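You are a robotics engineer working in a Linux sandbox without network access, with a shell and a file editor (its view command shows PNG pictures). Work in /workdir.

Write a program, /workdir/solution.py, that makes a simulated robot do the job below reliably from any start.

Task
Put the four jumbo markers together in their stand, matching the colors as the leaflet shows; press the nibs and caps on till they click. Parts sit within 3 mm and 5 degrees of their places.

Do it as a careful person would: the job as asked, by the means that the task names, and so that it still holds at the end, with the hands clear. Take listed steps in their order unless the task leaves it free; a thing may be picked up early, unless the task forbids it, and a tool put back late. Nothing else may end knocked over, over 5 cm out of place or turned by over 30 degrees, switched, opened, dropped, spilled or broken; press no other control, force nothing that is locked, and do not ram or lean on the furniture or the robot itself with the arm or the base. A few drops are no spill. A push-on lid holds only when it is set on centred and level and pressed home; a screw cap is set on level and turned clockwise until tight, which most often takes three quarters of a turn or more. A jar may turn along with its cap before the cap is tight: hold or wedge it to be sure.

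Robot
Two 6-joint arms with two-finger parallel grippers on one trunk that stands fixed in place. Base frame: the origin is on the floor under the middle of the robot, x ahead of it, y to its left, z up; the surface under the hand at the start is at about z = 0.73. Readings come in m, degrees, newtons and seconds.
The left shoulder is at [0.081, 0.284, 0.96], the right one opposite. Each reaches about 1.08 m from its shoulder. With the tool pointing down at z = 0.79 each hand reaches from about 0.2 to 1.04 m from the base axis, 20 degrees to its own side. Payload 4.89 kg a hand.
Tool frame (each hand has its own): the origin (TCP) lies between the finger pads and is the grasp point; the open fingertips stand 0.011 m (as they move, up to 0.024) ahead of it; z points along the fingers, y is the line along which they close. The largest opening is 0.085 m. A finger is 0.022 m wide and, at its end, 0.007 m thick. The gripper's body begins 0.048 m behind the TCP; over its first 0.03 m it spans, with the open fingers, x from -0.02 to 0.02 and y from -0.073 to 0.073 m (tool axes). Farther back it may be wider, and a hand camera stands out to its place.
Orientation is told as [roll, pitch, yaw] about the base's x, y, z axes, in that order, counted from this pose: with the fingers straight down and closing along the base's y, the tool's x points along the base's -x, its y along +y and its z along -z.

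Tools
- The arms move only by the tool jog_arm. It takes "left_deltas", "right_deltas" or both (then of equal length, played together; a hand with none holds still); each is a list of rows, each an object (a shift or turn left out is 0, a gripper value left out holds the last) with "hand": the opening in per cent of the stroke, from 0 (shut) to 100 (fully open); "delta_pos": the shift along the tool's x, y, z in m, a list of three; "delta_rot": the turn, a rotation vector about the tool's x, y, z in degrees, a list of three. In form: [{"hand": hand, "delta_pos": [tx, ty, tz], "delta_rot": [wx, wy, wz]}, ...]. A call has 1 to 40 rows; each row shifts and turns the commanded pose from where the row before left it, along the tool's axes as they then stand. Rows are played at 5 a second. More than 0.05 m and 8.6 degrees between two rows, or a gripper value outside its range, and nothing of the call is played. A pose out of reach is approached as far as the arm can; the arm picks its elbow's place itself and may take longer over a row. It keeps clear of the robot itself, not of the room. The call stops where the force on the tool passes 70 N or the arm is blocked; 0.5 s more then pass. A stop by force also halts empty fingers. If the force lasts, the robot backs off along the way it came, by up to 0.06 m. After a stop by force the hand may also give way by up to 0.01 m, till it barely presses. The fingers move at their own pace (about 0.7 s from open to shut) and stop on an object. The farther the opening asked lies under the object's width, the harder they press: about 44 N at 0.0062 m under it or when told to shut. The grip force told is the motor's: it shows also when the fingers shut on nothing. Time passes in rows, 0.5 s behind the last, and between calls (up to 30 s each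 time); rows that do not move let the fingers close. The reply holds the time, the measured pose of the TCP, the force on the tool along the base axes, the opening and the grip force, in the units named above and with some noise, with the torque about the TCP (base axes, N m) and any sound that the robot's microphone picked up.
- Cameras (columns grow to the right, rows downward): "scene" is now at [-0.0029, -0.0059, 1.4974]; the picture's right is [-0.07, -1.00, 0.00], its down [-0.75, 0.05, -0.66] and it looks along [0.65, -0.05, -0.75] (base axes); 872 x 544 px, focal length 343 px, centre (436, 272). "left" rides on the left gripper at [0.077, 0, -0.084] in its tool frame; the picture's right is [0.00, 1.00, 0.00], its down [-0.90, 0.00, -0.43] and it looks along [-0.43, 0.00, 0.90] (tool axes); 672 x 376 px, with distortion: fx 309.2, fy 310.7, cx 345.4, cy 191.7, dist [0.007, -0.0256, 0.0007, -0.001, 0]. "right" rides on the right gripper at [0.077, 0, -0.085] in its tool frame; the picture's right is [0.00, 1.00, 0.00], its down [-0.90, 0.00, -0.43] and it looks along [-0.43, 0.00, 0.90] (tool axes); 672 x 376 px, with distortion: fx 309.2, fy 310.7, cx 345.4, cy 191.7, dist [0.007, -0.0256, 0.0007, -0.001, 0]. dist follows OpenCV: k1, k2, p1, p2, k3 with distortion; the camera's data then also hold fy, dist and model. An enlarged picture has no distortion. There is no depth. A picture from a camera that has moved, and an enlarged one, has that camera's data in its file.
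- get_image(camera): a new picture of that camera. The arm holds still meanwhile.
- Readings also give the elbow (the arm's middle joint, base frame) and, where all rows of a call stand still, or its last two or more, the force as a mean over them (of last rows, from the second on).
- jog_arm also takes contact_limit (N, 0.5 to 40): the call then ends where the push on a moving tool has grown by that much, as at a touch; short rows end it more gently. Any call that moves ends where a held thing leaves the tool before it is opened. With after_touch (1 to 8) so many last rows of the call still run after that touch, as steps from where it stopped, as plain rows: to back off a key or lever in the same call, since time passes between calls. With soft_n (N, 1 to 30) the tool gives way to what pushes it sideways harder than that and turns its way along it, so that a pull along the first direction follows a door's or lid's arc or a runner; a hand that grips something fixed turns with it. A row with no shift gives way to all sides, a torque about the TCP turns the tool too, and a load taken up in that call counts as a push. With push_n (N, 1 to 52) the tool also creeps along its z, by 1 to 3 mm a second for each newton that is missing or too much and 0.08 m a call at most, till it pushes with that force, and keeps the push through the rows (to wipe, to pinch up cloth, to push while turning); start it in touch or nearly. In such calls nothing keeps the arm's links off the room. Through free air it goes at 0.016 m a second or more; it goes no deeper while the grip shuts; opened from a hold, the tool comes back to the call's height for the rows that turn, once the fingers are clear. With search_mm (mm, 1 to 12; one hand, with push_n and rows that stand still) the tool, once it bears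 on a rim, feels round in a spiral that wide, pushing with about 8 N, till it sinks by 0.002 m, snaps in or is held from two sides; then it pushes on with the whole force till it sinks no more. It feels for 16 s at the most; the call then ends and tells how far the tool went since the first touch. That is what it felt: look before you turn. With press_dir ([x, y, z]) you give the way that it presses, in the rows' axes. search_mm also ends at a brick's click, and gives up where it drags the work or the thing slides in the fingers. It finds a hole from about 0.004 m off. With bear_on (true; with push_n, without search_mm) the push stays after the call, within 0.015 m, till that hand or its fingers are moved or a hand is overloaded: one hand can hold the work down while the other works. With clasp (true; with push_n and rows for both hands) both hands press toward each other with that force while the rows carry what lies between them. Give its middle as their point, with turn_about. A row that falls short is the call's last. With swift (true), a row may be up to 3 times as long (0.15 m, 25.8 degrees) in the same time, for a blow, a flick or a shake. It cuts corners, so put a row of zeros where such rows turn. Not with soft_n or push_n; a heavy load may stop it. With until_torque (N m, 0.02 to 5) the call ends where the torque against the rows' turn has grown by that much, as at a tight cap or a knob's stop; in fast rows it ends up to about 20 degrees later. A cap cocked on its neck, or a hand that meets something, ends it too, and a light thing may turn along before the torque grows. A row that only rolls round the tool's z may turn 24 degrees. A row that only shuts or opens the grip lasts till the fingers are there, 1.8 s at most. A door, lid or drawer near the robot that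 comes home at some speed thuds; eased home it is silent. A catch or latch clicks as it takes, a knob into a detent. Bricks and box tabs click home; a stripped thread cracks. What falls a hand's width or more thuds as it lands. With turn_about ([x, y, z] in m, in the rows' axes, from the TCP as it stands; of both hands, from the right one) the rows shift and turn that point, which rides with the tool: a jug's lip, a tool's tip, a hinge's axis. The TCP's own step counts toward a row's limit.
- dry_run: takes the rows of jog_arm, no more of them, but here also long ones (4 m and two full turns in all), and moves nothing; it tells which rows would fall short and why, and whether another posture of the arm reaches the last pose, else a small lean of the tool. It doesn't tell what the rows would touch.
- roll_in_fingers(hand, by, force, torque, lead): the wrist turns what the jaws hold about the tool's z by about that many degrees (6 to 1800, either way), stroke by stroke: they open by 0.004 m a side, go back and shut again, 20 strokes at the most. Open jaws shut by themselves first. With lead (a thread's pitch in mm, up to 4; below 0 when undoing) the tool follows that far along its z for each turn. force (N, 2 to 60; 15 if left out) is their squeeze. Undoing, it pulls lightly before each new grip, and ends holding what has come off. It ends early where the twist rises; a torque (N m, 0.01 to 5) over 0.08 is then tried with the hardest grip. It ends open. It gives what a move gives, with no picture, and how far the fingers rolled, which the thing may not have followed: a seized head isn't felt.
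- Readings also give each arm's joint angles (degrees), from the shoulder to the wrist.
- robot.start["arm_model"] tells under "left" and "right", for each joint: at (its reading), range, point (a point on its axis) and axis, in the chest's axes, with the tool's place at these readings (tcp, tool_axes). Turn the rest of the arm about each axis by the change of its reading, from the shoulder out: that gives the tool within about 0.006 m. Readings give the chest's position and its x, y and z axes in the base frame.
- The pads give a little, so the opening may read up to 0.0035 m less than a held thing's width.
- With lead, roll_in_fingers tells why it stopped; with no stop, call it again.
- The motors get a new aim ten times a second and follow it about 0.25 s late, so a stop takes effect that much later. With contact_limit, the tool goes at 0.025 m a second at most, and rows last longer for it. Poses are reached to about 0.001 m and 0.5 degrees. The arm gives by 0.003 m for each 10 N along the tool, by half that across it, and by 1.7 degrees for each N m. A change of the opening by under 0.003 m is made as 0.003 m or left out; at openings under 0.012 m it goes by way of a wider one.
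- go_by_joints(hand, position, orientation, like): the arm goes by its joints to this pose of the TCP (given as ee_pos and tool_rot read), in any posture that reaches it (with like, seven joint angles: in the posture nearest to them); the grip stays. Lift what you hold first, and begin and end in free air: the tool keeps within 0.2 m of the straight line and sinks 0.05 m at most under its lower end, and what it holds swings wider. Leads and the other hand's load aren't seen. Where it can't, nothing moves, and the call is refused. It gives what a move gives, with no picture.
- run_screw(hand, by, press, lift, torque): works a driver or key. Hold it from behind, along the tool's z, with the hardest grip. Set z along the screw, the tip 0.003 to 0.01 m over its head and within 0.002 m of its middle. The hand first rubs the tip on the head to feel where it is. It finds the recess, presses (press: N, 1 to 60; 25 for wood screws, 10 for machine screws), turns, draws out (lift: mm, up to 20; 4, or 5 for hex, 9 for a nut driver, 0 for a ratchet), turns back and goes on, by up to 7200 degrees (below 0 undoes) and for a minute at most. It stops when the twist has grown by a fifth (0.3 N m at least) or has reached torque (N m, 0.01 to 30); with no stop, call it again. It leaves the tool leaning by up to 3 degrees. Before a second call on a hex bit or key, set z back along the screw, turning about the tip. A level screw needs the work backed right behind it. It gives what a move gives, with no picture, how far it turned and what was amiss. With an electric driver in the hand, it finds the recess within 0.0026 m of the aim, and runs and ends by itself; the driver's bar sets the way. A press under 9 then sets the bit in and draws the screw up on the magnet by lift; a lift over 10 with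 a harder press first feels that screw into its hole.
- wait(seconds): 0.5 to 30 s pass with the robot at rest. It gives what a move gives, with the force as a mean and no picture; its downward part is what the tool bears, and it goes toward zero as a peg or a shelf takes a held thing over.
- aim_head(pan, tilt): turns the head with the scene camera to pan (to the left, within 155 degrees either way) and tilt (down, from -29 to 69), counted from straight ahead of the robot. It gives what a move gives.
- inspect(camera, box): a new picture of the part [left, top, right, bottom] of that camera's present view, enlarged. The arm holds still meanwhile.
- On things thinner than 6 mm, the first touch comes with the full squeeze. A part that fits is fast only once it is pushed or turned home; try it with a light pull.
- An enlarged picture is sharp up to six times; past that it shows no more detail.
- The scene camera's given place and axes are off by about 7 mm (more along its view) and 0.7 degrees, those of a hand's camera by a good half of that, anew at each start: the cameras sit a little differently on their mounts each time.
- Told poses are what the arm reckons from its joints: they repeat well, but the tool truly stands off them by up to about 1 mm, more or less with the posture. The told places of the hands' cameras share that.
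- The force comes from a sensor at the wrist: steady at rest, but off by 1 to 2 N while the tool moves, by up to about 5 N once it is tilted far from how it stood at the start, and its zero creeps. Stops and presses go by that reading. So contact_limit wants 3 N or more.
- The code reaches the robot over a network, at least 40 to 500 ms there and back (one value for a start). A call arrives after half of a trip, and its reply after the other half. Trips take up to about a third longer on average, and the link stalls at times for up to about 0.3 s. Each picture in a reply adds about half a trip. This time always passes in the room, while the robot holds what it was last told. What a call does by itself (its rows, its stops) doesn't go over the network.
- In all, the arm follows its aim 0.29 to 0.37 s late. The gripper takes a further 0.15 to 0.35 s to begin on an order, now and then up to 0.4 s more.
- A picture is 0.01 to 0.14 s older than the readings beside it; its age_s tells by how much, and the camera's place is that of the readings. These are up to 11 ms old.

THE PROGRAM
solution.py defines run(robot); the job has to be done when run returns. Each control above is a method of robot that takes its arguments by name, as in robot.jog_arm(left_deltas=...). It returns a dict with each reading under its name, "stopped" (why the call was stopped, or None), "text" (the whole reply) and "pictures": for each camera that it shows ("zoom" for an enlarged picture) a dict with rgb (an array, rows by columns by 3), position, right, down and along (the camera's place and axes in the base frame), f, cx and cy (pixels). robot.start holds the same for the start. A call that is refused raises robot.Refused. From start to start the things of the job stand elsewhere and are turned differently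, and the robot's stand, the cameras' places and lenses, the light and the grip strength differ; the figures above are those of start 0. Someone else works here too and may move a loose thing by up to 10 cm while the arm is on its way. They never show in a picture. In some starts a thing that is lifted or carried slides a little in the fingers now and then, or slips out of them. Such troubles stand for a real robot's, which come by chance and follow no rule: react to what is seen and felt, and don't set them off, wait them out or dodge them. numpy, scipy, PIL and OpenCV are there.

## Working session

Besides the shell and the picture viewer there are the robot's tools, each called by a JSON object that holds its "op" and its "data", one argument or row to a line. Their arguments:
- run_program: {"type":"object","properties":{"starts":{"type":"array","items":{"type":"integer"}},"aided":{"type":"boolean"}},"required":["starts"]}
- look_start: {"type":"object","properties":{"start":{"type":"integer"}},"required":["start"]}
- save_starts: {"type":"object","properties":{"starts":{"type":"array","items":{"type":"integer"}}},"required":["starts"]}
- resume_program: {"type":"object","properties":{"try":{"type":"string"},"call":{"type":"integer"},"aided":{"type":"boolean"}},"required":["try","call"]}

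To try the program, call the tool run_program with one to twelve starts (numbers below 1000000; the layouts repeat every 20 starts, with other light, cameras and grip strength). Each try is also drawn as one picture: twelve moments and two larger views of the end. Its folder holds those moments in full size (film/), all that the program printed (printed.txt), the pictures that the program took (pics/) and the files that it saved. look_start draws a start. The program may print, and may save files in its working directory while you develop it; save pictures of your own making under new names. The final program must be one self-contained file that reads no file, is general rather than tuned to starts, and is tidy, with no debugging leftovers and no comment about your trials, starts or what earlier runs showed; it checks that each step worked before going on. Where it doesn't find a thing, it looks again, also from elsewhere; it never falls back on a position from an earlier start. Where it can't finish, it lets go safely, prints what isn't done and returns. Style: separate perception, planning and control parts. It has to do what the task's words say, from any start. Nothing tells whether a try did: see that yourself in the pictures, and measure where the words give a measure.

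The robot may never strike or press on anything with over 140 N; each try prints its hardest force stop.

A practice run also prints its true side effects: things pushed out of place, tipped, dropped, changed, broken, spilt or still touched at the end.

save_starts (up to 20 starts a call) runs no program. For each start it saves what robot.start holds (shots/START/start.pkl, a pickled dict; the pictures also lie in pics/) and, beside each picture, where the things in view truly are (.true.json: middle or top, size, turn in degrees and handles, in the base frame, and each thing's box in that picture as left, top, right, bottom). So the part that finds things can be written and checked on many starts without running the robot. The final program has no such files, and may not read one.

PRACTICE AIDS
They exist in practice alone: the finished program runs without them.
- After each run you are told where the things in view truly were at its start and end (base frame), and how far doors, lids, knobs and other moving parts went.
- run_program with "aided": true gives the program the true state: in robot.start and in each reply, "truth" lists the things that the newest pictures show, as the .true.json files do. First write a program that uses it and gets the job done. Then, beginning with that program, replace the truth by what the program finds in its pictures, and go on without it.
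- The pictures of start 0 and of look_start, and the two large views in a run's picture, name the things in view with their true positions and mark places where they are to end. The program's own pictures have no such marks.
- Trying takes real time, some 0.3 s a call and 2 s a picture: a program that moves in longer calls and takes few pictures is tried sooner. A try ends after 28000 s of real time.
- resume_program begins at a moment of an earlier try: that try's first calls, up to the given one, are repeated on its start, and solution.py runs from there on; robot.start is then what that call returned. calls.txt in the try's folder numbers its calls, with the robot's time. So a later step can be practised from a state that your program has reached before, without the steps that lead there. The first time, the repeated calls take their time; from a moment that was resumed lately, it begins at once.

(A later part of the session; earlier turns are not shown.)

```bash
cd /workdir; cat src/f_job.py
```

```text
# ======================================================================================
# The job
# ======================================================================================

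ROUNDS = 8  # tries at each part
HEAD_AIMS = ((0, 50), (15, 50), (-15, 50), (0, 62), (0, 38))  # pan, tilt
RING_VIEWS = ((70, 0, 0.27), (0, 30, 0.24), (-70, 0, 0.27), (0, -30, 0.22), (0, 0, 0.18),
              (35, 20, 0.3), (-35, -15, 0.3))  # the tool's yaw and tilt, and the camera's distance
SEARCH_SPOTS = ((-0.01, 0.25), (-0.1, 0.08), (0.13, 0.33), (-0.08, 0.48),
                (0.1, 0.1), (0.18, 0.5))  # from the stand: ahead, and toward the hand's own side
LINE_UPS, TOUCHES, NUDGE = 3, 5, 0.7 * MM  # for a part that catches on a rim
HOLD_PUSH, TOP_PUSH, LIGHT_PUSH = 27, 55, 8  # N
ENTERED, SEATED = 3 * MM, 3 * MM  # how far past the rim, and how near its seat, a part has to be
CLOSED = 1 * MM  # a joint that is this tight has clicked, heard or not
SIDESTEPS = (0, 1.5 * MM, -1.5 * MM)  # for fingertips that land on an edge beside their part


class Job:
    def __init__(self, robot):
        self.link = Link(robot)
        self.arms = {hand: Arm(self.link, hand) for hand in HANDS}
        self.board, self.arm = None, None  # the arm at work; the other one is parked
        self.home = set()  # the parts that were seen in their seats
        self.clicked = set()  # those that were heard to click
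        self.misses = collections.Counter()  # how often each part escaped a grasp
        self.nudges = collections.Counter()  # how often each part was nudged
        self.searches = 0

    def work(self):
        self.get_to_know()
        for name in STEPS:
            for attempt, colour in itertools.product(range(ROUNDS), self.order(name)):
                if (name, colour) not in self.home and self.is_due(name, colour):
                    try:
                        self.assemble(name, colour, attempt)
                    except Setback as setback:
                        print(f"{colour} {name}: {setback}")
                        self.let_go()
                        if (name, colour) in self.board.loose:
                            self.board.forget_around(self.board.loose[name, colour].pose.foot)

    def order(self, name):
        """The colours, those whose parts lie on the side of the arm at work first."""
        def far(colour):
            part = self.board.loose.get((name, colour))
            return part is None or self.board.hands_for(part.pose.foot)[0] != self.arm.hand
        return sorted(COLOURS, key=far)

    def is_due(self, name, colour):
        return all((earlier, colour) in self.home for earlier in STEPS[:STEPS.index(name)])

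    def undone(self):
        return [f"{colour} {name}" for name in STEPS for colour in COLOURS if (name, colour) not in self.home]

    # ---- Getting to know the table

    def get_to_know(self):
        """Find the board, check each hand's camera on it, and look over both sides."""
        self.find_board()
        views = []
        for hand in HANDS:
            self.use(hand)
            self.calibrate()
            with contextlib.suppress(Setback):
                views.append(self.overview(SEARCH_SPOTS[0]))
                self.note_parts(views[-1])
        self.board.leaflet = leaflet_foot(views, self.board.frame)

    def find_board(self):
        for hand, arm in self.arms.items():
            with contextlib.suppress(NoWay):
                arm.move(Frame(np.array([0.36, 0.33 * HANDS[hand], 1.2]), TOOL_DOWN))
        for pan, tilt in HEAD_AIMS:
            view = self.link.scene()
            for stand, slots in map(stand_from_rings, itertools.islice(find_rings(view, TABLE_HINT - TABLE_LEVEL), 4)):
                close = self.link.scene(view.project(stand.origin), 0.36 * view.scale(stand.origin))
                if len(ring_outlines(close, stand)) > 1:
                    self.board = Board(stand, slots, clutter_heights(view, stand))
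                    return
            self.link.call("aim_head", pan=pan, tilt=tilt)
        raise Setback("the stand wasn't found")

    def park(self, arm):
        spot = self.board.frame.to_world([0, 0.36 * HANDS[arm.hand], 0])
        if np.linalg.norm(arm.tool.origin[1:] - (spot[1], 1.2)) > 0.02:
            arm.travel([Frame(np.array([x, spot[1], 1.2]), TOOL_DOWN) for x in (0.36, 0.42)], Obstacles(self.board))

    def use(self, hand):
        """Put this arm to work, with the other one out of its way."""
        for arm in self.arms.values():
            if arm.hand != hand:
                self.park(arm)
        self.arm = self.arms[hand]

    def calibrate(self):
        """Measure the camera's mount and the stand's place by looking at the rings from several sides."""
        arm, board, sightings = self.arm, self.board, []
        for yaw, tilt, distance in RING_VIEWS:
            axes = tool_axes(board.yaw + yaw * HANDS[arm.hand], tilt)
            eye = arm.mount.origin + distance * arm.mount.axes @ unit(np.array([0, -0.1, 1]))
            with contextlib.suppress(Setback):
                arm.travel([Frame(board.frame.origin - axes @ eye, axes)], Obstacles(board))
                view = arm.look(board.frame.origin, 0.42 if yaw else 0.28)
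                outlines = ring_outlines(view, board.frame)
                sightings += [(arm.tool, view, outlines)] if len(outlines) > 2 else []
            if len(sightings) >= 4:
                mount, stand, error = calibrate(sightings, arm.mount, board.frame, board.slots)
                if error < 0.4 * MM:
                    break
        else:
            raise Setback(f"the {arm.hand} hand's camera couldn't be checked on the stand")
        arm.mount = mount
        if arm.hand == next(iter(HANDS)):
            board.place(stand)
        else:
            arm.offset = board.frame.origin - stand.origin

    def view_from(self, points, ways, distance, width, without=()):
        """Look at the points from the first of these directions that the arm can take."""
        arm, board = self.arm, self.board
        goals = viewpoints(arm.hand, arm.tool, arm.mount, points, ways, distance, width, Obstacles(board, without))
        arm.travel(goals, Obstacles(board))
        arm.open(STROKE)
        return arm.look(points.mean(axis=0), width)

    def note_parts(self, view):
        """Update the loose parts from this view, and give those that it shows by name and colour."""
        board = self.board
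        cut_off = [(KINDS[part.name].pieces, part.pose) for part in board.loose.values()
                   if not in_full_view(view, part)]
        clear = view.without(board.marker_solids() + cut_off)
        seen = {(part.name, colour): part for colour in COLOURS for part in find_parts(clear, colour, board)
                if in_full_view(view, part)}
        for key, part in list(seen.items()):
            if key in board.loose and part.share < min(0.7, board.loose[key].share):
                continue
            board.loose = {other: known for other, known in board.loose.items()
                           if known.colour != part.colour or other in seen or not clash(view, known, part)}
            board.loose[key] = part
        return seen

    def overview(self, spot):
        board = self.board
        target = board.frame.to_world([(spot[0], spot[1] * HANDS[self.arm.hand], 0.09)])
        ways = [sight_line(board.yaw + 180, elevation) for elevation in (84, 75, 65)]
        return self.view_from(target, ways, 0.33, 0.52)

    def search(self, key):
        """Look over the table until the part is found, on the side of the arm at work first."""
        self.searches += 1
        aside = 0.025 * heading(140 * self.searches)[:2]  # each search has views of its own
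        hands = sorted(HANDS, key=lambda hand: hand != self.arm.hand)
        for spots, hand in itertools.product((SEARCH_SPOTS[:2], SEARCH_SPOTS[2:]), hands):
            self.use(hand)
            for spot in spots:
                with contextlib.suppress(Setback):
                    if key in self.note_parts(self.overview(spot + aside)) and self.board.loose[key].share > 0.7:
                        return
        if key not in self.board.loose:
            raise Setback("it is nowhere to be seen")

    def locate(self, name, colour):
        """The part's sighting, measured well enough to plan a grasp."""
        key, kind, board = (name, colour), KINDS[name], self.board
        if key not in board.loose:
            self.search(key)
        part = board.loose[key]
        if board.in_rack(part.pose):
            return part
        self.use(board.hands_for(part.pose.foot)[0])
        ends, views = part.pose.at(np.array([[-0.015], [kind.length + 0.015]])) + 0.005 * UP, []
        for end in (0, 180):
            ways = [sight_line(azimuth(part.pose.axis) + end + aside, elevation)
                    for elevation in (42, 52, 62, 75) for aside in (15, -15, 35, -35)]
            with contextlib.suppress(NoWay):
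                views.append(self.view_from(ends, ways, 0.2, 0.1 + kind.length, [key]))
        if not views:
            raise Setback("the camera can't get near it")
        found = [seen[key] for seen in map(self.note_parts, views) if key in seen]
        part = orient([view.without(board.marker_solids()) for view in views], found or [part], board)
        if part.share < 0.55:
            board.loose.pop(key, None)
            raise Setback("it isn't where it was seen before")
        board.loose[key] = part
        return part

    # ---- Taking and laying down

    def fetch(self, name, colour):
        """Take a part in a hold that suits its marker, first getting it into the open if need be."""
        for _ in range(5):
            part = self.locate(name, colour)
            plan = None if self.misses[name, colour] % 2 else self.approach(part, strict=True)
            if not plan and self.nudge(part):
                self.misses[name, colour] = 0
                continue
            grasp, direct = plan or self.approach(part, strict=False) or (None, False)
            if grasp is None:
                self.make_room(part)
                continue
            self.pick(part, grasp)
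            if direct:
                return
            self.lay_down()
        raise Setback("it couldn't be brought into the open")

    def make_room(self, part):
        """Take away a part that lies close beside this one."""
        for key in self.board.neighbours(part):
            other = self.locate(*key)
            plan = self.approach(other, strict=False)
            if plan:
                self.pick(other, plan[0])
                self.lay_down()
                return
        raise Setback("the fingers have no room to take it")

    def approach(self, part, strict):
        """Bring a hand over the part; gives its grasp, and whether that leads straight to the marker."""
        plans = pick_plans(part, self.board, strict)
        for hand, grasp, direct in put_last(4 * self.misses[part.name, part.colour], plans):
            self.use(hand)
            ready, goal = grasp.ready(part.pose), grasp.tool(part.pose)
            with contextlib.suppress(NoWay):
                self.arm.travel([ready], Obstacles(self.board), goal.origin - ready.origin, grasp.opening)
                return grasp, direct
        return None

    def sight_again(self, part):
        """From above the part: measure it once more."""
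        kind, key = KINDS[part.name], (part.name, part.colour)
        view = self.arm.look(part.pose.at(0.6 * kind.length), 0.06 + kind.length)
        now = refine([view.without(self.board.marker_solids())], part, self.board)
        if now.share < 0.5 or np.linalg.norm(now.pose.at(kind.grip) - part.pose.at(kind.grip)) > 8 * MM:
            del self.board.loose[key]
            raise Setback("it isn't where it was seen before")
        self.board.loose[key] = now
        return now

    def nudge(self, part):
        """Roll or drag a part away from what it lies against; tells whether there was a way to do so."""
        key = part.name, part.colour
        for hand, nudge, yaw in put_last(max(self.nudges[key] - 1, 0), nudge_plans(part, self.board)):
            self.use(hand)
            arm, (tool, _) = self.arm, next(nudge.strokes(part.pose, yaw))
            try:
                arm.travel([tool.shifted(0.05 * UP)], Obstacles(self.board), -0.05 * UP, nudge.opening)
            except NoWay:
                continue
            part = self.sight_again(part)
            self.nudges[key] += 1
            for tool, shift in nudge.strokes(part.pose, yaw):
                if not any(arm.land(tool.shifted(aside * tool.axes[:, 0])) for aside in SIDESTEPS):
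                    break
                arm.shift(-TOUCH * GIVE_DOWN * UP)
                arm.shift(shift, 5 * MM if nudge.along else 2 * MM, contact_limit=3 * TOUCH)
                arm.shift(7 * MM * UP, MM)
            else:
                part.pose = nudge.result(part.pose)
            arm.shift(0.05 * UP)
            return True
        return False

    def pick(self, part, grasp):
        """From above the part: take it and lift it."""
        arm, board, key = self.arm, self.board, (part.name, part.colour)
        part = self.sight_again(part)
        goal, ready = grasp.tool(part.pose), grasp.ready(part.pose)
        arm.settle(ready.shifted(-0.015 * UP))
        self.misses[key] += 1
        if arm.lower(goal) and arm.tool.origin[2] > goal.origin[2] + 2 * MM:
            raise Setback("the fingers met something on the way down")
        arm.shut()
        if not -3.5 * MM < arm.width - grasp.width < 2.5 * MM:
            arm.open(grasp.opening)
            raise Setback("the fingers didn't close on it as they should")
        arm.load = Load(board.loose.pop(key), grasp, grasp.held(part.pose, arm.tool))
        self.misses[key] -= 1
        self.nudges[key] = 0
        arm.move(ready, step=0.015)

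    def lay_down(self):
        """Lay the held part on a free spot of the mat, or else put it back where it was."""
        arm, board, load = self.arm, self.board, self.arm.load
        back = tool_for(load.held, load.part.pose, tool_angles(load.grasp.tool(load.part.pose).axes)[0])
        spots = itertools.chain(lay_downs(arm.hand, load.grasp, load.held, board), [back])
        above = arm.travel((spot.shifted(0.045 * UP) for spot in spots), Obstacles(board))
        arm.settle(above.shifted(-0.012 * UP))
        self.set_down(0.034)

    def set_down(self, depth):
        """Lower the held part until it rests, by `depth` at the most, and let go of it."""
        arm, load, rest = self.arm, self.arm.load, self.arm.force
        arm.feed(depth, TOUCH, rest)
        arm.ease(rest)
        part = Sighting(load.part.name, load.part.colour, load.held.moved_by(arm.tool), 0.5)
        self.board.loose[part.name, part.colour] = part
        arm.open(load.grasp.opening)
        arm.shift(0.05 * UP)

    def let_go(self):
        """After a setback: get the hand clear, and put down what it still holds."""
        arm = self.arm
        with contextlib.suppress(Setback):
            if arm.shift(0.04 * UP, 5 * MM, contact_limit=2 * TOUCH):
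                arm.shift(-0.05 * arm.tool.axes[:, 2], 5 * MM, contact_limit=2 * TOUCH)
        for put_down in (self.lay_down, lambda: self.set_down(arm.tool.origin[2] - self.board.level(TABLE_LEVEL))):
            with contextlib.suppress(Setback):
                if arm.load:
                    put_down()

    # ---- Putting together

    def assemble(self, name, colour, attempt):
        """Get one part into its place, and check that it is there."""
        kind, key = KINDS[name], (name, colour)
        proud = self.inspect_marker(name, colour) if attempt else None
        if proud is None:
            self.clicked.discard(key)
            self.fetch(name, colour)
            with self.listening(key):
                self.insert(kind, colour, STEPS.index(name))
            proud = self.inspect_marker(name, colour)
        if proud is None:
            raise Setback("it isn't on its marker")
        if proud > SEATED or kind.clicks and key not in self.clicked:
            with self.listening(key):
                self.press_home(name, colour, proud)
            proud = self.inspect_marker(name, colour)
        if proud is None or proud > SEATED:
            raise Setback("it hasn't gone home")
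        if kind.clicks and key not in self.clicked and (attempt == 0 or proud > CLOSED):
            raise Setback("it hasn't clicked")
        self.home.add(key)

    @contextlib.contextmanager
    def listening(self, key):
        """Take any click that is heard meanwhile for this part's."""
        clicks = self.link.clicks
        try:
            yield
        finally:
            if self.link.clicks > clicks:
                self.clicked.add(key)

    def line_up(self, kind, colour, step):
        """Hold the part over its marker and measure both; gives the tool's yaw there."""
        arm, board, load = self.arm, self.board, self.arm.load
        marker, top = board.markers[colour], board.markers[colour].at(marker_top(step))
        aside = 0.025 if abs(load.held.axis[0]) < 0.4 else 0.0  # lets the camera see past an upright hand's load
        goal = arm.travel((tool_for(load.held, Pose(top + 0.055 * UP + aside * heading(yaw), UP), yaw)
                           for yaw in seating_yaws(arm.hand, kind, load.held, colour, board)), Obstacles(board))
        yaw = tool_angles(goal.axes)[0]
        high = arm.look(top + 0.05 * UP + aside / 2 * heading(yaw), 0.26)
        unmarked = high.without([(marker_pieces(step), marker)])
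        load.held, share = pose_in_hand(unmarked, arm.tool, colour, kind, load.held)
        if share < 0.45:
            raise Setback("it can't be made out in the fingers")
        views = [high.without([(kind.pieces, load.held.moved_by(arm.tool))])]
        arm.move(tool_for(load.held, Pose(top + 0.015 * UP + aside * heading(yaw), UP), yaw), step=0.02)
        views.append(arm.look(top, 0.18).without([(kind.pieces, load.held.moved_by(arm.tool))]))
        marker, share = marker_pose(views, colour, step, marker)
        if share < 0.45:
            raise Setback("its marker can't be made out")
        board.markers[colour] = marker
        return yaw

    def insert(self, kind, colour, step):
        """Bring the held part down into or onto its marker, and let go of it there."""
        arm, board = self.arm, self.board
        clear, depth = marker_top(step) - kind.mouth, kind.mouth - kind.seat - kind.release
        for _ in range(LINE_UPS):
            yaw = self.line_up(kind, colour, step)
            mouth = board.markers[colour].at(kind.mouth)
            arm.settle(tool_for(arm.load.held, Pose(mouth + (clear + 3 * MM) * UP, UP), yaw))
            rest = arm.wrench()
            if self.enter(kind, mouth, yaw, rest):
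                spare = 0 if kind.release else 1.5 * MM
                arm.feed(depth + spare - arm.sunk(mouth), HOLD_PUSH if kind.clicks else LIGHT_PUSH, rest[0])
                arm.ease(rest[0])
                if arm.sunk(mouth) > depth - 0.015:
                    board.done[colour] = step + 1
                    arm.open(2 * kind.radius + PLAYS[1])
                    arm.shift((max(kind.length - kind.grip, 0.02) + 0.03) * UP)
                    return
            arm.shift((arm.sunk(mouth) + clear + 0.02) * UP, 5 * MM)
        raise Setback("it catches on its marker")

    def enter(self, kind, mouth, yaw, rest):
        """Lower the held part past the rim; where it lands on that, lift it and try again nearer the middle."""
        arm = self.arm
        for _ in range(TOUCHES):
            arm.feed(ENTERED + 1.5 * MM - arm.sunk(mouth), LIGHT_PUSH, rest[0])
            if abs(arm.sunk(mouth)) > ENTERED:  # it is in, or it has landed on something above the rim
                return arm.sunk(mouth) > 0
            foot = arm.load.held.moved_by(arm.tool).foot
            rim = unit(arm.touch_point(rest, foot[2]) - foot)
            arm.ease(rest[0])
            mouth = mouth + (NUDGE if kind.clicks else -NUDGE) * rim  # a sleeve goes toward the touch, a rod away
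            arm.shift(2.5 * MM * UP)
            arm.settle(tool_for(arm.load.held, Pose(np.array([*mouth[:2], foot[2] + 2.5 * MM]), UP), yaw))
        return False

    def inspect_marker(self, name, colour):
        """How far the part stands proud of its seat, or None if it isn't on its marker."""
        board, step = self.board, STEPS.index(name)
        top, views = marker_top(step + 1), []
        ends = board.markers[colour].at(np.array([[-0.012], [top + 0.016]]))
        for side in (1, -1):
            ways = [sight_line(board.yaw + 180 + side * aside, elevation)
                    for elevation in (38, 48) for aside in (32, 20, 8)]
            views.append(self.view_from(ends, ways, 0.2, 0.08 + 1.5 * top, [colour]))
        board.markers[colour], proud = seating(views, colour, name, board.markers[colour])
        board.done[colour] = step + (proud is not None)
        return proud

    def press_home(self, name, colour, proud):
        """Press on the part from above: on a nib's shoulder with the neck between the fingertips, else on its top."""
        arm, board, kind = self.arm, self.board, KINDS[name]
        width, height = (2 * NECK_RADIUS, NECK[0]) if name == "nib" else (0.0, kind.length)
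        point, opening = board.markers[colour].at(kind.seat + proud + height), width and width + 6 * MM
        above = point + UP * (tip_reach(width) + 0.04)
        goals = (Frame(above, tool_axes(yaw)) for yaw in press_yaws(arm.hand, point, opening, colour, board))
        goal = arm.travel(goals, Obstacles(board), opening=opening)
        arm.settle(goal.shifted(-0.012 * UP))
        rest = arm.force
        arm.lower(goal.shifted(-0.038 * UP))
        if width:
            arm.shut()
        arm.feed(max(proud, 0) + 7 * MM, TOP_PUSH if kind.clicks else LIGHT_PUSH, rest)
        arm.ease(rest)
        if width:
            arm.open(opening)
        arm.shift(0.045 * UP)

    def finish(self):
        """Leave the hands empty and clear of the table."""
        for _ in range(4 if self.arm else 0):
            with contextlib.suppress(Setback):
                if not self.arm.load:
                    self.park(self.arm)
                    return
            self.let_go()


def run(robot):
    job = Job(robot)
    try:
        job.work()
    except Setback as setback:
        print(f"Stopped: {setback}")
    finally:
        job.finish()
    undone = job.undone()
    print(f"Not done: {', '.join(undone)}." if undone else "All four markers are put together.")
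```

```bash
cd /workdir; cat src/c_see.py
```

```text
CELL, WALL, HEAP = 0.01, 0.9, 0.07  # the clutter map's cell; how high a wall and a heap of cloth are
FLAT, LEANING = 0.7, 8  # how far (mm, degrees) a part may be off its floor
FLAT_FIT = 0.75  # a part that fits worse than this may lean on something
MAP_LOW, MAP_HIGH = np.array([-0.18, -0.9]), np.array([0.6, 0.9])


@dataclass
class Sighting:
    name: str
    colour: str
    pose: Pose
    share: float  # of its edges that the pictures confirm


def overlap(view, colour, pieces, pose):
    """How well the model matches the colour in and around it: from 0 to 1, and in pixels explained."""
    outlines = silhouettes(view, pieces, pose)
    corners = np.concatenate([pixels for _, pixels, _ in outlines])
    halo = int(4 * MM * view.scale(pose.foot)) + 1
    low = np.clip(corners.min(axis=0) - halo, 0, view.size).astype(int)
    high = np.clip(corners.max(axis=0) + halo + 1, 0, view.size).astype(int)
    window = np.s_[low[1]:high[1], low[0]:high[0]]
    tint, shown = view.tint(colour)[window], ~view.hidden[window]
    if tint.size == 0:
        return 0.0, 0.0
    labels = np.zeros(tint.shape, np.uint8)
    for coloured, pixels, _ in outlines:
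        paint(labels, pixels - low, COLOURED if coloured else PALE)
    inside, pale = (labels == COLOURED) & shown, labels == PALE
    tint = np.where(pale, np.maximum(2 * tint - 1, 0) * min(1, inside.sum() / (pale.sum() + 1)), tint)
    around = (cv2.dilate(labels, np.ones((2 * halo + 1,) * 2)) > 0) & shown & ~inside
    right, wrong = tint[inside].sum(), (1 - tint[inside]).sum() + tint[around].sum()
    return right / (right + wrong + 1), right - wrong / 2


def resting_poses(view, kind, pixel, patches, board):
    """Poses at rest (in a rack, lying or on end) that put a coloured end of the part at this pixel."""
    azimuths = np.arange(0, 360, 6 if kind.racked else 12)
    if kind.racked:
        head, *others = view.on_level([pixel, *patches], board.level(MAT_LEVEL) + kind.length - 0.006)
        hole = board.nearest_hole(head)
        if np.linalg.norm((hole - head)[:2]) < 0.015:
            yield Pose(hole, UP)
        azimuths = [*azimuths, *(azimuth(sign * (other - head)) for other in others for sign in (1, -1))]
    for _, circles in (kind.pieces[0], kind.pieces[-1]) if kind.racked else kind.pieces[:1]:
        height = (circles[0][0] + circles[-1][0]) / 2 * MM
        ways = [(heading(a), kind.radius) for a in azimuths] + [(UP, height), (-UP, kind.length - height)]
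        for (axis, over), level in itertools.product(ways, (STAND[4], RACK_LEVEL, MAT_LEVEL, TABLE_LEVEL)):
            pose = Pose(view.on_level(pixel, board.level(level) + over) - height * axis, axis)
            floors = [board.floor(pose.at(kind.length / 2), margin) for margin in (-4 * MM, 6 * MM)]
            if level in (floors[0], min(floors[1], MAT_LEVEL)):
                yield pose


def shown_pieces(kind, pose, board):
    """A part's pieces, less what a rack hides of them."""
    if board.in_rack(pose):
        return clip_pieces(kind.pieces, 0, (RACK_LEVEL - MAT_LEVEL) / MM + 0.5, np.inf)
    return kind.pieces


def fits_from(view, guess, board):
    """The fit that starts from a guess and, for a long part that fits poorly lying flat, a leaning one."""
    flat = refine([view], guess, board)
    if not (KINDS[guess.name].racked and abs(guess.pose.axis[2]) < 0.1 and 0.4 < flat.share < FLAT_FIT):
        return [flat]
    leaning = refine([view], guess, board, LEANING)
    return [flat, leaning] if leaning.share > FLAT_FIT else [flat]


def find_parts(view, colour, board):
    """The loose parts of this colour in the view, the clearest first."""
    guesses, patches = [], colour_patches(view, colour, board)
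    for pixel, name in itertools.product(patches, board.still_loose(colour)):
        kind = KINDS[name]
        for pose in likeliest(view, colour, kind, list(resting_poses(view, kind, pixel, patches, board)), board):
            pieces, racked = shown_pieces(kind, pose, board), board.in_rack(pose)
            for guess in fits_from(view, Sighting(name, colour, pose, 0), board):
                match, area = overlap(view, colour, pieces, guess.pose)
                if match + racked / 4 > 0.5 and guess.share > 0.5 and board.has_room(kind, guess.pose):
                    guesses.append((area * guess.share * (1 + racked), guess))
    found = []
    for _, guess in sorted(guesses, key=lambda item: -item[0]):
        if not any(guess.name == other.name or clash(view, guess, other) for other in found):
            found.append(guess)
    return found


def likeliest(view, colour, kind, poses, board):
    """The few of these poses that are worth a fit: the one that explains most, then good matches unlike it."""
    scores = [overlap(view, colour, shown_pieces(kind, pose, board), pose) for pose in poses]
    racked = np.array([board.in_rack(pose) for pose in poses])
    matches, areas = np.reshape(scores, (-1, 2)).T
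    matches, chosen, least = matches + racked / 4, [], 0.35
    for index in [*np.argsort(areas * (1 + racked))[-1:], *np.argsort(-matches)]:
        pose = poses[index]
        new = all(pose.axis @ other.axis < 0.5 or abs(pose.foot[2] - other.foot[2]) > 0.01 for other in chosen)
        if len(chosen) < 3 and matches[index] > least and new and board.has_room(kind, pose):
            chosen.append(pose)
            least = max(least, 0.7 * matches[index])
    return chosen


def colour_patches(view, colour, board):
    """The middle pixels of the patches of a colour that may belong to a part."""
    scale = view.scale(view.on_level(view.size / 2, board.level(MAT_LEVEL)))
    glint, pixels = np.ones((2 * int(2.5 * MM * scale) + 1,) * 2), []
    for least in (0.5, 0.85):  # a core's body is faintly tinted, and may join its two ends
        mask = ((view.tint(colour) > least) & ~view.hidden).astype(np.uint8)
        mask = cv2.morphologyEx(cv2.morphologyEx(mask, cv2.MORPH_OPEN, np.ones((3, 3))), cv2.MORPH_CLOSE, glint)
        _, _, stats, middles = cv2.connectedComponentsWithStats(mask)
        for pixel, count in zip(middles[1:], stats[1:, cv2.CC_STAT_AREA]):
            point = view.on_level(pixel, board.level(MAT_LEVEL))
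            new = all(np.linalg.norm(pixel - other) > 0.012 * scale for other in pixels)
            if new and 40 < count / (view.scale(point) * MM) ** 2 < 3000 and not board.is_cluttered(point):
                pixels.append(pixel)
    return pixels


def in_full_view(view, part):
    spine = part.pose.at(np.linspace(0, KINDS[part.name].length, 5)[:, None])
    if not view.shows(spine, border=KINDS[part.name].radius * view.scale(spine[2])).all():
        return False
    return not view.hidden[tuple(view.project(spine).astype(int).T[::-1])].any()


def clash(view, a, b):
    """Whether two sightings explain the same patch of the picture."""
    def spine(sighting):
        return view.project(sighting.pose.at(np.linspace(0.1, 0.9, 12)[:, None] * KINDS[sighting.name].length))
    gap = np.linalg.norm(spine(a)[:, None] - spine(b), axis=2).min()
    return gap < 7 * MM * view.scale(a.pose.foot)


def hollowness(view, colour, pose):
    """From 0 for a cap's flat top to 1 for its mouth, which is darker than the rim beyond it; None if unseen."""
    spokes, toward = CIRCLE @ basis(pose.axis).T, unit(view.camera.origin - pose.foot)
    radii = np.arange(0, 10.6, 0.5)
    pixels = view.project(pose.foot + spokes[spokes @ toward < 0.15, None] * radii[:, None] * MM)
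    light = np.log(sample(view.rgb, pixels).max(axis=2) + 4)
    tint = sample(np.maximum(view.tint(colour), view.darkness()) * ~view.hidden, pixels)
    inside, rim = radii < 6.2, (radii > 6.8) & (tint > 0.7 * np.minimum(tint[:, :1], 0.8))
    usable = (tint[:, inside].min(axis=1) > 0.15) & rim.any(axis=1)
    if toward @ pose.axis > -0.35 or usable.mean() < 0.5:
        return None
    rise = np.where(rim, light, 0).max(axis=1) - light[:, inside].min(axis=1)
    return np.clip(np.median(rise[usable]) / 0.25, 0, 1)


def refine(views, part, board, level=FLAT):
    """The sighting as these views have it; `level` is how far it may be off its floor."""
    kind = KINDS[part.name]
    lean = (level,) * 3 if abs(part.pose.axis[2]) > 0.95 else (15, 15, level)
    prior = Prior(part.pose, (6, 6, level), lean, kind.grip)
    pose, share = fit(views, part.colour, shown_pieces(kind, part.pose, board), prior, (3.5 + level) * MM)
    return Sighting(part.name, part.colour, pose, share)


def leanings(pose, length):
    """Poses near a lying one, with either end raised as if it leant on something."""
    for low in (pose, pose.flipped(length)):
        for aside, rise in itertools.product(range(-18, 19, 6), range(8, 49, 8)):
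            leaning = Pose(low.foot, sight_line(azimuth(low.axis) + aside, rise))
            yield from (leaning, leaning.flipped(length))


def orient(views, sightings, board):
    """The best joint fit to several views, from these sightings of one part and their reverses."""
    name, colour = sightings[0].name, sightings[0].colour
    kind = KINDS[name]
    sleeve = NECK[0] if name == "nib" else kind.length

    def match(pose):
        return np.mean([overlap(view, colour, kind.pieces, pose)[0] for view in views])

    def scored(pose, level, penalty):
        guess = refine(views, Sighting(name, colour, pose, 0), board, level)
        score = guess.share + match(guess.pose) - penalty
        if name == "core":  # its two ends are alike
            score += guess.pose.axis[2] / 20
        if name == "cap":
            ends = [hollowness(view, colour, guess.pose) for view in views]
            score += max([end for end in ends if end is not None], default=0.5) / 2
        return score, guess

    poses = [pose for part in sightings for pose in (part.pose, part.pose.flipped(sleeve))]
    fits = [scored(pose, FLAT, 0) for pose in poses]
    if max(guess.share for _, guess in fits) < FLAT_FIT:
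        poses += sorted(leanings(poses[0], kind.length), key=match)[-6:]
        fits += [scored(pose, LEANING, 0.25) for pose in poses]
    return max(fits, key=lambda item: item[0])[1]


def pose_in_hand(view, tool, colour, kind, held):
    """Where a held part is in the tool's frame: it may have slid or turned between the pads."""
    def edge_count(pose):
        return len(colour_edges(view, kind.pieces, pose)[0]) + 1

    def attempt(pose, across, lean, reach):
        axes = tool.axes @ np.column_stack([np.cross([0, 1, 0], pose.axis), [0, 1, 0], pose.axis])
        prior = Prior(pose.moved_by(tool), (across, 0.5, 4), (lean, 0.7, lean), kind.grip, axes)
        pose, share = fit([view], colour, kind.pieces, prior, reach, shaded=True)
        return pose, share * min(1, 1.2 * edge_count(pose) / edge_count(held.moved_by(tool)))

    best = attempt(held, 0.8, 2, 3 * MM)
    for swing, across, along in itertools.product((0, 12, -12, 25, -25), (0, 6, -6), (0, -6, 6, -12)):
        if best[1] > 0.7:
            break
        axis = turn("y", swing) @ held.axis
        point = held.at(kind.grip + along * MM) + across * MM * np.cross([0, 1, 0], held.axis)
        other = attempt(Pose(point - kind.grip * axis, axis), 4, 8, 5 * MM)
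        best = other if other[1] > best[1] + 0.15 else best
    return best[0].moved_by(tool.inverse()), best[1]


def marker_pose(views, colour, steps_done, expected):
    """Where a marker stands, from the parts that it has so far."""
    prior = Prior(expected, (2, 2, 1.5), (1.5,) * 3, marker_top(steps_done) / 2)
    return fit(views, colour, marker_pieces(steps_done), prior, shaded=True)


def seating(views, colour, name, expected):
    """The marker's pose and how far its topmost part stands proud of its seat; None if that isn't there."""
    kind, step = KINDS[name], STEPS.index(name)
    joint = joint_height(kind)
    upper = clip_pieces(kind.pieces, kind.seat / MM, joint, np.inf)
    lower = RING + clip_pieces(marker_pieces(step), 0, 0, joint)
    above = [(clip_pieces(marker_pieces(step + 1), 0, joint - 1, joint + 12), expected)]
    prior = Prior(expected, (1.5, 1.5, 0.7), (1.5,) * 3)
    marker, _ = fit([view.without(above) for view in views], colour, lower, prior)
    views = [view.without([(clip_pieces(marker_pieces(step + 1), 0, joint - 3, joint + 3), marker)]) for view in views]
    best, best_share = None, 0.5
    for guess in (0, 5 * MM, 10 * MM, 16 * MM):
        prior = Prior(Pose(marker.at(guess), marker.axis), (0.6, 0.6, 5), (1.5,) * 3, joint * MM)
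        pose, share = fit(views, colour, upper, prior, 3 * MM)
        if share > best_share:
            best, best_share = pose, share + 0.05
    return marker, None if best is None else (best.foot - marker.foot) @ marker.axis


def clutter_heights(view, stand):
    """How high the things around the board rise over each cell of a grid on the table."""
    def beyond_mat(points):
        x, y = points[..., 0], points[..., 1]
        return np.max([MAT[0] - x, x - MAT[1], MAT[2] - y, y - MAT[3]], axis=0)

    grid = level_grid(MAP_LOW, MAP_HIGH, TABLE_LEVEL, CELL)
    pixels, x = view.project(stand.to_world(grid)), grid[..., 0]
    r, g, b = cv2.split(sample(view.rgb, pixels) + 4)
    warmth, yellowness = np.log(r / b), np.log(g / b) - 1.5 * np.log(r / g)
    raised = stand.to_local(view.on_level(pixels, stand.origin[2] + MAT_LEVEL))
    beyond = np.minimum(beyond_mat(grid), beyond_mat(raised))
    rim = (beyond > 0.02) & (beyond < 0.045) & (x < 0)
    wood, mat = np.median(warmth[rim]), np.median(warmth[beyond < -0.03])
    cloth = solid_patches((yellowness > np.median(yellowness[rim]) + 0.25) & (beyond > 0.008), 3, 0.008)
    glare = np.interp(r, (225, 255), (0.35, 0.6))  # wood loses its colour where it is overlit
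    pale = (warmth < np.maximum(wood - glare * (wood - mat), 0.04)) & (beyond > 0.008)
    walls = ndimage.binary_opening((pale | ~view.shows(stand.to_world(grid))).mean(axis=0) > 0.85, np.ones(3))
    heights = (solid_patches(pale & (x > MAT[1]), 7, 0.004) | walls) * WALL
    for row in range(1, len(heights)):  # a card leans back from its foot; a wall runs on from the front
        heights[row] = np.minimum(heights[row], heights[row - 1] + np.where(heights[row - 1], 2, 0.5) * CELL)
    return np.maximum(heights, np.minimum(1.5 * CELL * ndimage.distance_transform_edt(cloth), HEAP))


def leaflet_foot(views, stand):
    """The two ends of the line along which the leaflet stands on the table; None if that doesn't show."""
    grid = level_grid((MAT[1] + 6 * MM, -0.4), (MAT[1] + 0.17, 0.4), TABLE_LEVEL, MM)
    points, edge = stand.to_world(grid), np.zeros(grid.shape[:2], bool)
    for view in views:
        pixels = view.project(points)
        r, _, b = cv2.split(sample(view.rgb, pixels) + 4)
        paling = -ndimage.gaussian_filter(np.log(r / b), (1.5, 2), order=(1, 0))  # from wood to paper
        shown = ndimage.binary_erosion(view.shows(points) & (sample(np.uint8(view.hidden), pixels) == 0), iterations=4)
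        edge |= shown & (paling > 0.03) & (paling == ndimage.maximum_filter1d(paling, 7, axis=0))
    x, y, _ = grid[edge].T
    best = np.zeros(len(x), bool)
    for slope in np.arange(-0.3, 0.3, 0.004) if edge.any() else ():
        offsets = np.round((x - slope * y) / MM).astype(int)
        near = np.abs(offsets - np.convolve(np.bincount(offsets), np.ones(3), "same").argmax()) <= 2
        best = near if near.sum() > best.sum() else best
    if best.sum() < 200:
        return None
    best = max((best & (y >= start) & (y < start + LEAFLET_WIDTH) for start in y[best]), key=np.sum)
    ends = np.percentile(y[best], (1, 99))
    ends += np.clip(LEAFLET_WIDTH - np.ptp(ends) - 5 * MM, 5 * MM, 20 * MM) * np.array([-1, 1])  # an end may be hidden
    return stand.to_world([(np.polyval(np.polyfit(y[best], x[best], 1), end), end, TABLE_LEVEL) for end in ends])


def solid_patches(mask, width, area):
    """The mask's large patches, with their holes filled and without what is under `width` cells wide."""
    mask = cv2.morphologyEx(mask.astype(np.uint8), cv2.MORPH_CLOSE, np.ones((3, 3)))
    mask = cv2.morphologyEx(ndimage.binary_fill_holes(mask).astype(np.uint8), cv2.MORPH_OPEN, np.ones((width,) * 2))
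    patches, _ = ndimage.label(mask)
    return (patches > 0) & (np.bincount(patches.ravel())[patches] * CELL ** 2 > area)
```

```bash
cd /workdir; ls runs/049_start448 | head -150 | tr '\n' ' '; echo; cat runs/049_start448/printed.txt; cat dev/lg.sh; cat dev/load.py; cat dev/z_debug.py
```

```text
calls.txt dbg.pkl film film.png log.txt o_0021_seen.jpg o_0038_seen.jpg o_0044_ready.jpg o_0052_held.jpg o_0052_target.jpg o_0054_target.jpg o_0074_seating.jpg o_0077_seating.jpg o_0081_ready.jpg o_0085_ready.jpg o_0094_held.jpg o_0094_target.jpg o_0096_target.jpg o_0114_seating.jpg o_0117_seating.jpg o_0121_ready.jpg o_0134_seating.jpg o_0137_seating.jpg o_0140_seen.jpg o_0144_ready.jpg o_0149_seating.jpg o_0152_seating.jpg o_0155_orient.jpg o_0155_seen.jpg o_0158_orient.jpg o_0158_seen.jpg o_0162_ready.jpg o_0185_orient.jpg o_0185_seen.jpg o_0188_orient.jpg o_0188_seen.jpg o_0192_seating.jpg o_0195_seating.jpg o_0198_seen.jpg o_0202_ready.jpg o_0207_seating.jpg o_0210_seating.jpg o_0215_orient.jpg o_0215_seen.jpg o_0218_orient.jpg o_0218_seen.jpg o_0222_ready.jpg o_0243_orient.jpg o_0243_seen.jpg o_0246_orient.jpg o_0246_seen.jpg o_0250_ready.jpg o_0259_held.jpg o_0259_target.jpg o_0261_target.jpg o_0279_seating.jpg o_0282_seating.jpg o_0285_seating.jpg o_0288_seating.jpg o_0291_seen.jpg o_0294_seen.jpg o_0300_ready.jpg o_0305_seating.jpg o_0308_seating.jpg o_0311_seen.jpg o_0315_ready.jpg o_0320_seating.jpg o_0323_seating.jpg o_0326_seen.jpg o_0330_ready.jpg o_0335_seating.jpg o_0338_seating.jpg o_0341_seen.jpg o_0345_ready.jpg o_0350_seating.jpg o_0353_seating.jpg o_0356_seen.jpg o_0360_ready.jpg o_0367_ready.jpg o_0376_held.jpg o_0376_target.jpg o_0378_target.jpg o_0392_seating.jpg o_0395_seating.jpg o_0399_ready.jpg o_0408_held.jpg o_0408_target.jpg o_0410_target.jpg o_0424_seating.jpg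 o_0427_seating.jpg o_0431_ready.jpg o_0440_held.jpg o_0440_target.jpg o_0442_target.jpg o_0457_seating.jpg o_0460_seating.jpg o_0466_orient.jpg o_0466_seen.jpg o_0469_orient.jpg o_0469_seen.jpg o_0473_ready.jpg o_0482_held.jpg o_0482_target.jpg o_0484_target.jpg o_0505_seating.jpg o_0508_seating.jpg o_0511_orient.jpg o_0511_seen.jpg o_0514_orient.jpg o_0514_seen.jpg o_0518_ready.jpg o_0527_held.jpg o_0527_target.jpg o_0529_target.jpg o_0548_seating.jpg o_0551_seating.jpg o_0554_orient.jpg o_0554_seen.jpg o_0557_orient.jpg o_0557_seen.jpg o_0561_ready.jpg o_0570_held.jpg o_0570_target.jpg o_0572_target.jpg o_0596_seating.jpg o_0599_seating.jpg o_0604_orient.jpg o_0604_seen.jpg o_0607_orient.jpg o_0607_seen.jpg o_0611_ready.jpg o_0620_held.jpg o_0620_target.jpg o_0622_target.jpg o_0645_seating.jpg o_0648_seating.jpg o_0651_orient.jpg o_0651_seen.jpg o_0654_orient.jpg o_0654_seen.jpg o_0658_ready.jpg o_0667_held.jpg o_0667_target.jpg o_0669_target.jpg o_0689_seating.jpg o_0692_seating.jpg o_0695_orient.jpg o_0695_seen.jpg o_0698_orient.jpg o_0698_seen.jpg 
yellow barrel: it isn't where it was seen before
blue barrel: it slipped out of the fingers
yellow barrel: it isn't where it was seen before
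blue barrel: it isn't where it was seen before
yellow barrel: it isn't where it was seen before
yellow barrel: it isn't where it was seen before
yellow barrel: it isn't where it was seen before
yellow barrel: it isn't where it was seen before
yellow barrel: it isn't where it was seen before
yellow barrel: it isn't where it was seen before
Not done: yellow barrel, yellow core, yellow nib, yellow cap.
#!/bin/bash
# lg.sh try from to : compact log between sim times
awk -v a=${2:-0} -v b=${3:-99999} '$1>=a && $1<=b' /workdir/runs/$1/log.txt | grep -v "seen \|!! wrong" | grep -v "^ *[0-9.]* #[0-9]* *[lr] \[\|  ease\|  feed" | tr -s ' ' | cut -c1-${4:-170}
import sys,json,glob,types,pickle,numpy as np,cv2,time
from PIL import Image
src=''.join(open(f).read() for f in sorted(glob.glob('/workdir/src/*.py')))
open('/tmp/sol.py','w').write(src); sys.path.insert(0,'/tmp'); sys.dont_write_bytecode=True
import sol
from sol import *
def pic(png,meta=None):
    d=dict(meta or json.load(open(png[:-4]+'.json')))
    for k in ('position','right','down','along'): d[k]=np.array(d[k],float)
    d['rgb']=np.array(Image.open(png).convert('RGB')); return d
class Try:
    def __init__(s,d):
        s.d=d; s.p=pickle.load(open(d+'/dbg.pkl','rb')); o,a,sl=s.p['board']
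        p=pic(sorted(glob.glob(d+'/pics/*_scene.png'))[-1]); v=View(p,camera_frame(p)); st,_=stand_from_rings(next(find_rings(v,0.777)))
        s.files=dict(zip(sorted(s.p['views']),sorted(glob.glob(d+'/pics/*_zoom.png'),key=lambda f:int(f.split('/')[-1].split('_')[0]))[-len(s.p['views']):]))
        s.heights=clutter_heights(v,st); s.board=Board(Frame(o,a),sl,s.heights)
    def tool(s,n): return Frame(*s.p['views'][n]['tool'])
    def view(s,n):
        m=s.p['views'][n]; v=View(pic(s.files[n]),Frame(*m['camera'])); v.n=n
        return v.without(hulls=s.tool(n).to_world(finger_points(min(m['width'],STROKE))))
def show(v,models,tag=''):
    im=((np.clip(v.rgb,0,255)/255)**0.7*255).astype(np.uint8).copy()
    im[cv2.morphologyEx(v.hidden.astype(np.uint8),cv2.MORPH_GRADIENT,np.ones((2,2)))>0]=(255,128,0)
    for pieces,pose in models:
        for u in v.project(colour_edges(v,pieces,pose)[0])[::2]: cv2.circle(im,tuple(np.round(u*16).astype(int)),10,(255,255,255),-1,cv2.LINE_AA,4)
    cv2.putText(im,f'{v.n} {tag}',(5,20),0,0.6,(255,255,0),2); return im
def montage(ims,cols,sc=0.7,out='/tmp/m.png'):
    ims=[cv2.resize(i,None,fx=sc,fy=sc,interpolation=cv2.INTER_AREA) for i in ims]
    h=max(i.shape[0] for i in ims); w=max(i.shape[1] for i in ims)
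    M=np.zeros((h*((len(ims)+cols-1)//cols),w*cols,3),np.uint8)
    for k,i in enumerate(ims): M[k//cols*h:k//cols*h+i.shape[0],k%cols*w:k%cols*w+i.shape[1]]=i
    Image.fromarray(M).save(out)
np.set_printoptions(precision=1,suppress=True,linewidth=170)


# ---------------- dev wrapper (not part of the final program)
import time as _time, pickle as _pickle, traceback as _tb
np.set_printoptions(precision=1, suppress=True, linewidth=200)
_D = dict(job=None, n=0, calls=0, truth={}, views={}, depth=0, tag='')
def _log(*a):
    t = _D['job'].link.readings['t'] if _D['job'] else 0
    with open('log.txt', 'a') as f: print(f"{t:6.1f} #{_D['calls']:<4}", *a, file=f)
_NAMES = dict(barrel='jumbo barrel', core='ink core', nib='jumbo nib', cap='jumbo cap')
def _true(name, colour):
    return _D['truth'].get(f'{colour} {_NAMES[name]}')
def _err(name, colour, pose):
    t = _true(name, colour)
    return '' if t is None or t['call'] < _D['calls'] - 1 else f"err {(pose.at(KINDS[name].length / 2) - t['centre']) * 1000} tilt {t['tilt']}"
def _b(p): return _D['job'].board.frame.to_local(p) * 1000
def _ps(pose): return f"{_b(pose.foot)} az {azimuth(pose.axis):.0f} lean {angle_between(pose.axis, UP):.1f}"
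def _wrap(owner, name, after=None, before=None):
    old = getattr(owner, name) if owner else globals()[name]
    def new(*a, **k):
        if before: before(*a, **k)
        r = old(*a, **k)
        if after: after(r, *a, **k)
        return r
    setattr(owner, name, new) if owner else globals().__setitem__(name, new)
def _called(r, link, control, **k):
    _D['calls'] += 1
    t = r.get('truth')
    if t is not None and r.get('pictures'):
        for x in (t['things'] if isinstance(t, dict) else t): _D['truth'][x['name']] = dict(x, call=_D['calls'])
    extra = [l[:150] for l in r['text'].split('\n') if 'out of reach' in l or not l.startswith(('left', 'right', 'chest', 'head', 't:', 'truth'))]
    if control == 'dry_run':
        if 'short' in r['text']: _log('  dry', r['text'][:200])
    elif control == 'jog_arm':
        h = 'left' if 'left_deltas' in k else 'right'
        if _D['depth'] or r['stopped'] or extra:
            a = _D['job'].arms[h]
            _log('   ', h[0], _b(a.tool.origin) if _D['job'].board else '', tool_angles(a.tool.axes), 'F', a.force, 'w %.1f' % (a.width * 1000), [x[:6] for x in k if 'deltas' not in x], (r['stopped'] or '')[:70].replace('the force on the tool changed', 'touch'), [e for e in extra if not e.startswith('stopped')])
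_wrap(Link, 'call', _called)
def _looked(v, arm, target, width):
    v.n = _D['calls']; _D['views'][v.n] = dict(camera=(v.camera.origin, v.camera.axes), tool=(arm.tool.origin, arm.tool.axes), width=arm.width, hand=arm.hand)
_wrap(Arm, 'look', _looked)
def _draw(tag, views, models):
    for v in views:
        im = np.clip(v.rgb, 0, 255) / 255; im = (im ** 0.7 * 255).astype(np.uint8).copy()
        im[cv2.morphologyEx(v.hidden.astype(np.uint8), cv2.MORPH_GRADIENT, np.ones((2, 2))) > 0] = (255, 128, 0)
        for pieces, pose in models:
            p, n = colour_edges(v, pieces, pose)
            for u in v.project(p)[::2]: cv2.circle(im, tuple(np.round(u * 16).astype(int)), 10, (255, 255, 255), -1, cv2.LINE_AA, 4)
        cv2.putText(im, f'{v.n} {tag}', (5, 20), 0, 0.6, (255, 255, 0), 2)
        cv2.imwrite(f'o_{v.n:04d}_{tag.split()[0]}.jpg', im[..., ::-1], [1, 85])
def _deep(d):
    def f(*a, **k): _D['depth'] += d
    return f
for _n in ('feed', 'ease'):
    _wrap(Arm, _n, _deep(-1), lambda arm, *a, _n=_n: (_log('  ' + _n, *[np.round(x, 4) for x in a]), _deep(1)()))
_wrap(Job, '__init__', lambda r, job, robot: _D.update(job=job))
_wrap(Job, 'find_board', lambda r, job: _log('board', job.board.frame.origin * 1000, job.board.yaw))
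_wrap(None, 'calibrate', lambda r, s, *a: _log('cal', [len(o) for _, _, o in s], r[0].origin * 1000, r[1].origin * 1000, 'res %.2f' % (r[2] * 1000)))
def _noted(seen, job, view):
    _log(' seen', view.n, '; '.join(f"{c[0]}{n[:2]} {p.share:.2f}" for (n, c), p in seen.items()))
    for (n, c), p in seen.items():
        t = _true(n, c)
        if t and np.linalg.norm(p.pose.at(KINDS[n].length / 2) - t['centre']) > 0.005: _log('   !! wrong', n, c, _ps(p.pose), _err(n, c, p.pose))
    _draw('seen', [view], [(KINDS[n].pieces, p.pose) for (n, c), p in seen.items()])
_wrap(Job, 'note_parts', _noted)
def _oriented(p, views, parts, board):
    k = KINDS[p.name]
    hol = [(v.n, e, np.round(np.array(hollowness(v, p.colour, q), float), 2).item()) for v in views for e, q in (('foot', p.pose), ('head', p.pose.flipped(k.length))) if angle_between(v.camera.origin - q.foot, -q.axis) < 75] if p.name == 'cap' else ''
    _log(' orient', p.colour, p.name, _ps(p.pose), '%.2f' % p.share, _err(p.name, p.colour, p.pose), hol); _draw('orient', views, [(k.pieces, p.pose)])
    _D.setdefault('orient', []).append(([v.n for v in views], p.name, p.colour, p.pose.foot, p.pose.axis))
_wrap(None, 'orient', _oriented)
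def _refined(p, views, part, board, level=0):
    if len(views) == 1 and part.share:
        _log(' refine', views[0].n, _ps(p.pose), 'moved', (p.pose.at(KINDS[p.name].grip) - part.pose.at(KINDS[p.name].grip)) * 1000, '%.2f' % p.share, _err(p.name, p.colour, p.pose)); _draw('ready', views, [(KINDS[p.name].pieces, p.pose)])
_wrap(None, 'refine', _refined)
_wrap(Job, 'pick', lambda r, job, p, g: _log(' picked w %.1f g %.0f' % (job.arm.width * 1000, job.arm.reading('grasp_force'))), lambda job, p, g: _log(' pick', job.arm.hand, f'w {g.width*1000:.0f} play {g.play*1000:.0f} h {g.height*1000:.0f} yaw {g.yaw:.0f} tilt {g.tilt:.0f} roll {g.roll}'))
def _inhand(r, view, tool, colour, kind, held):
    name = [n for n in KINDS if KINDS[n] is kind][0]; w = r[0].moved_by(tool); o = held.moved_by(tool)
    _log(' held', view.n, 'foot change', (w.foot - o.foot) * 1000, 'axis', np.degrees(w.axis - o.axis), '%.2f' % r[1], _err(name, colour, w)); _draw('held', [view], [(kind.pieces, w)])
_wrap(None, 'pose_in_hand', _inhand)
def _marked(r, views, colour, step, exp):
    m = KINDS[STEPS[step]].mouth
    _log(' target', views[-1].n, _b(r[0].at(m)), 'change', (r[0].at(m) - exp.at(m)) * 1000, 'lean', np.degrees(r[0].axis[:2]), '%.2f' % r[1]); _draw('target', views, [(marker_pieces(step), r[0])])
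_wrap(None, 'marker_pose', _marked)
def _seated(r, views, colour, name, exp):
    k = KINDS[name]; t = _true(name, colour)
    _log(' seating', views[0].n, _b(r[0].foot), 'lean', np.degrees(r[0].axis[:2]), 'proud', None if r[1] is None else round(r[1] * 1000, 2), 'true', t and (round((t['centre'][2] - k.length / 2 - k.seat - 0.777) * 1000, 1), t['tilt']))
    _draw('seating', views, [(marker_pieces(STEPS.index(name) + 1), Pose(r[0].at(r[1] or 0), r[0].axis))])
_wrap(None, 'seating', _seated)
_wrap(Job, 'assemble', None, lambda job, n, c, a: (_D.update(depth=0), _log('==', c, n, a)))
_wrap(Job, 'lay_down', lambda r, job: _log(' laid down'))
_wrap(Job, 'press_home', None, lambda job, *a: _log(' top press'))
_wrap(Setback, '__init__', None, lambda s, *a: _log('noway' if isinstance(s, NoWay) else 'SETBACK', *a[:not isinstance(s, NoWay)]))
_wrap(Arm, 'touch_point', lambda r, arm, rest, level: _log(' rim', (r - arm.load.held.moved_by(arm.tool).foot) * 1000, 'foot', _b(arm.load.held.moved_by(arm.tool).foot)))
_run = run
def run(robot):
    t0 = _time.process_time()
    try: _run(robot)
    except Exception: _log('CRASH', _tb.format_exc()); print('CRASH', _tb.format_exc()[-300:])
    finally:
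        _log('end cpu %.0f' % (_time.process_time() - t0))
        j = _D['job']
        _pickle.dump(dict(views=_D['views'], orient=_D.get('orient'), board=j.board and (j.board.frame.origin, j.board.frame.axes, j.board.slots)), open('dbg.pkl', 'wb'))
_wrap(Job, 'make_room', None, lambda job, p: _log(' make_room', job.board.neighbours(p)))
_wrap(Job, 'nudge', lambda r, job, p: (_deep(-1)(), _log(' rolled', r)), lambda job, p: (_deep(1)(), _log(' roll_out', _ps(p.pose))))
_wrap(None, 'leaflet_foot', lambda r, *a: (_log('leaflet', None if r is None else _b(r)[:, :2].ravel()), _D.update(leaflet=r)))
```

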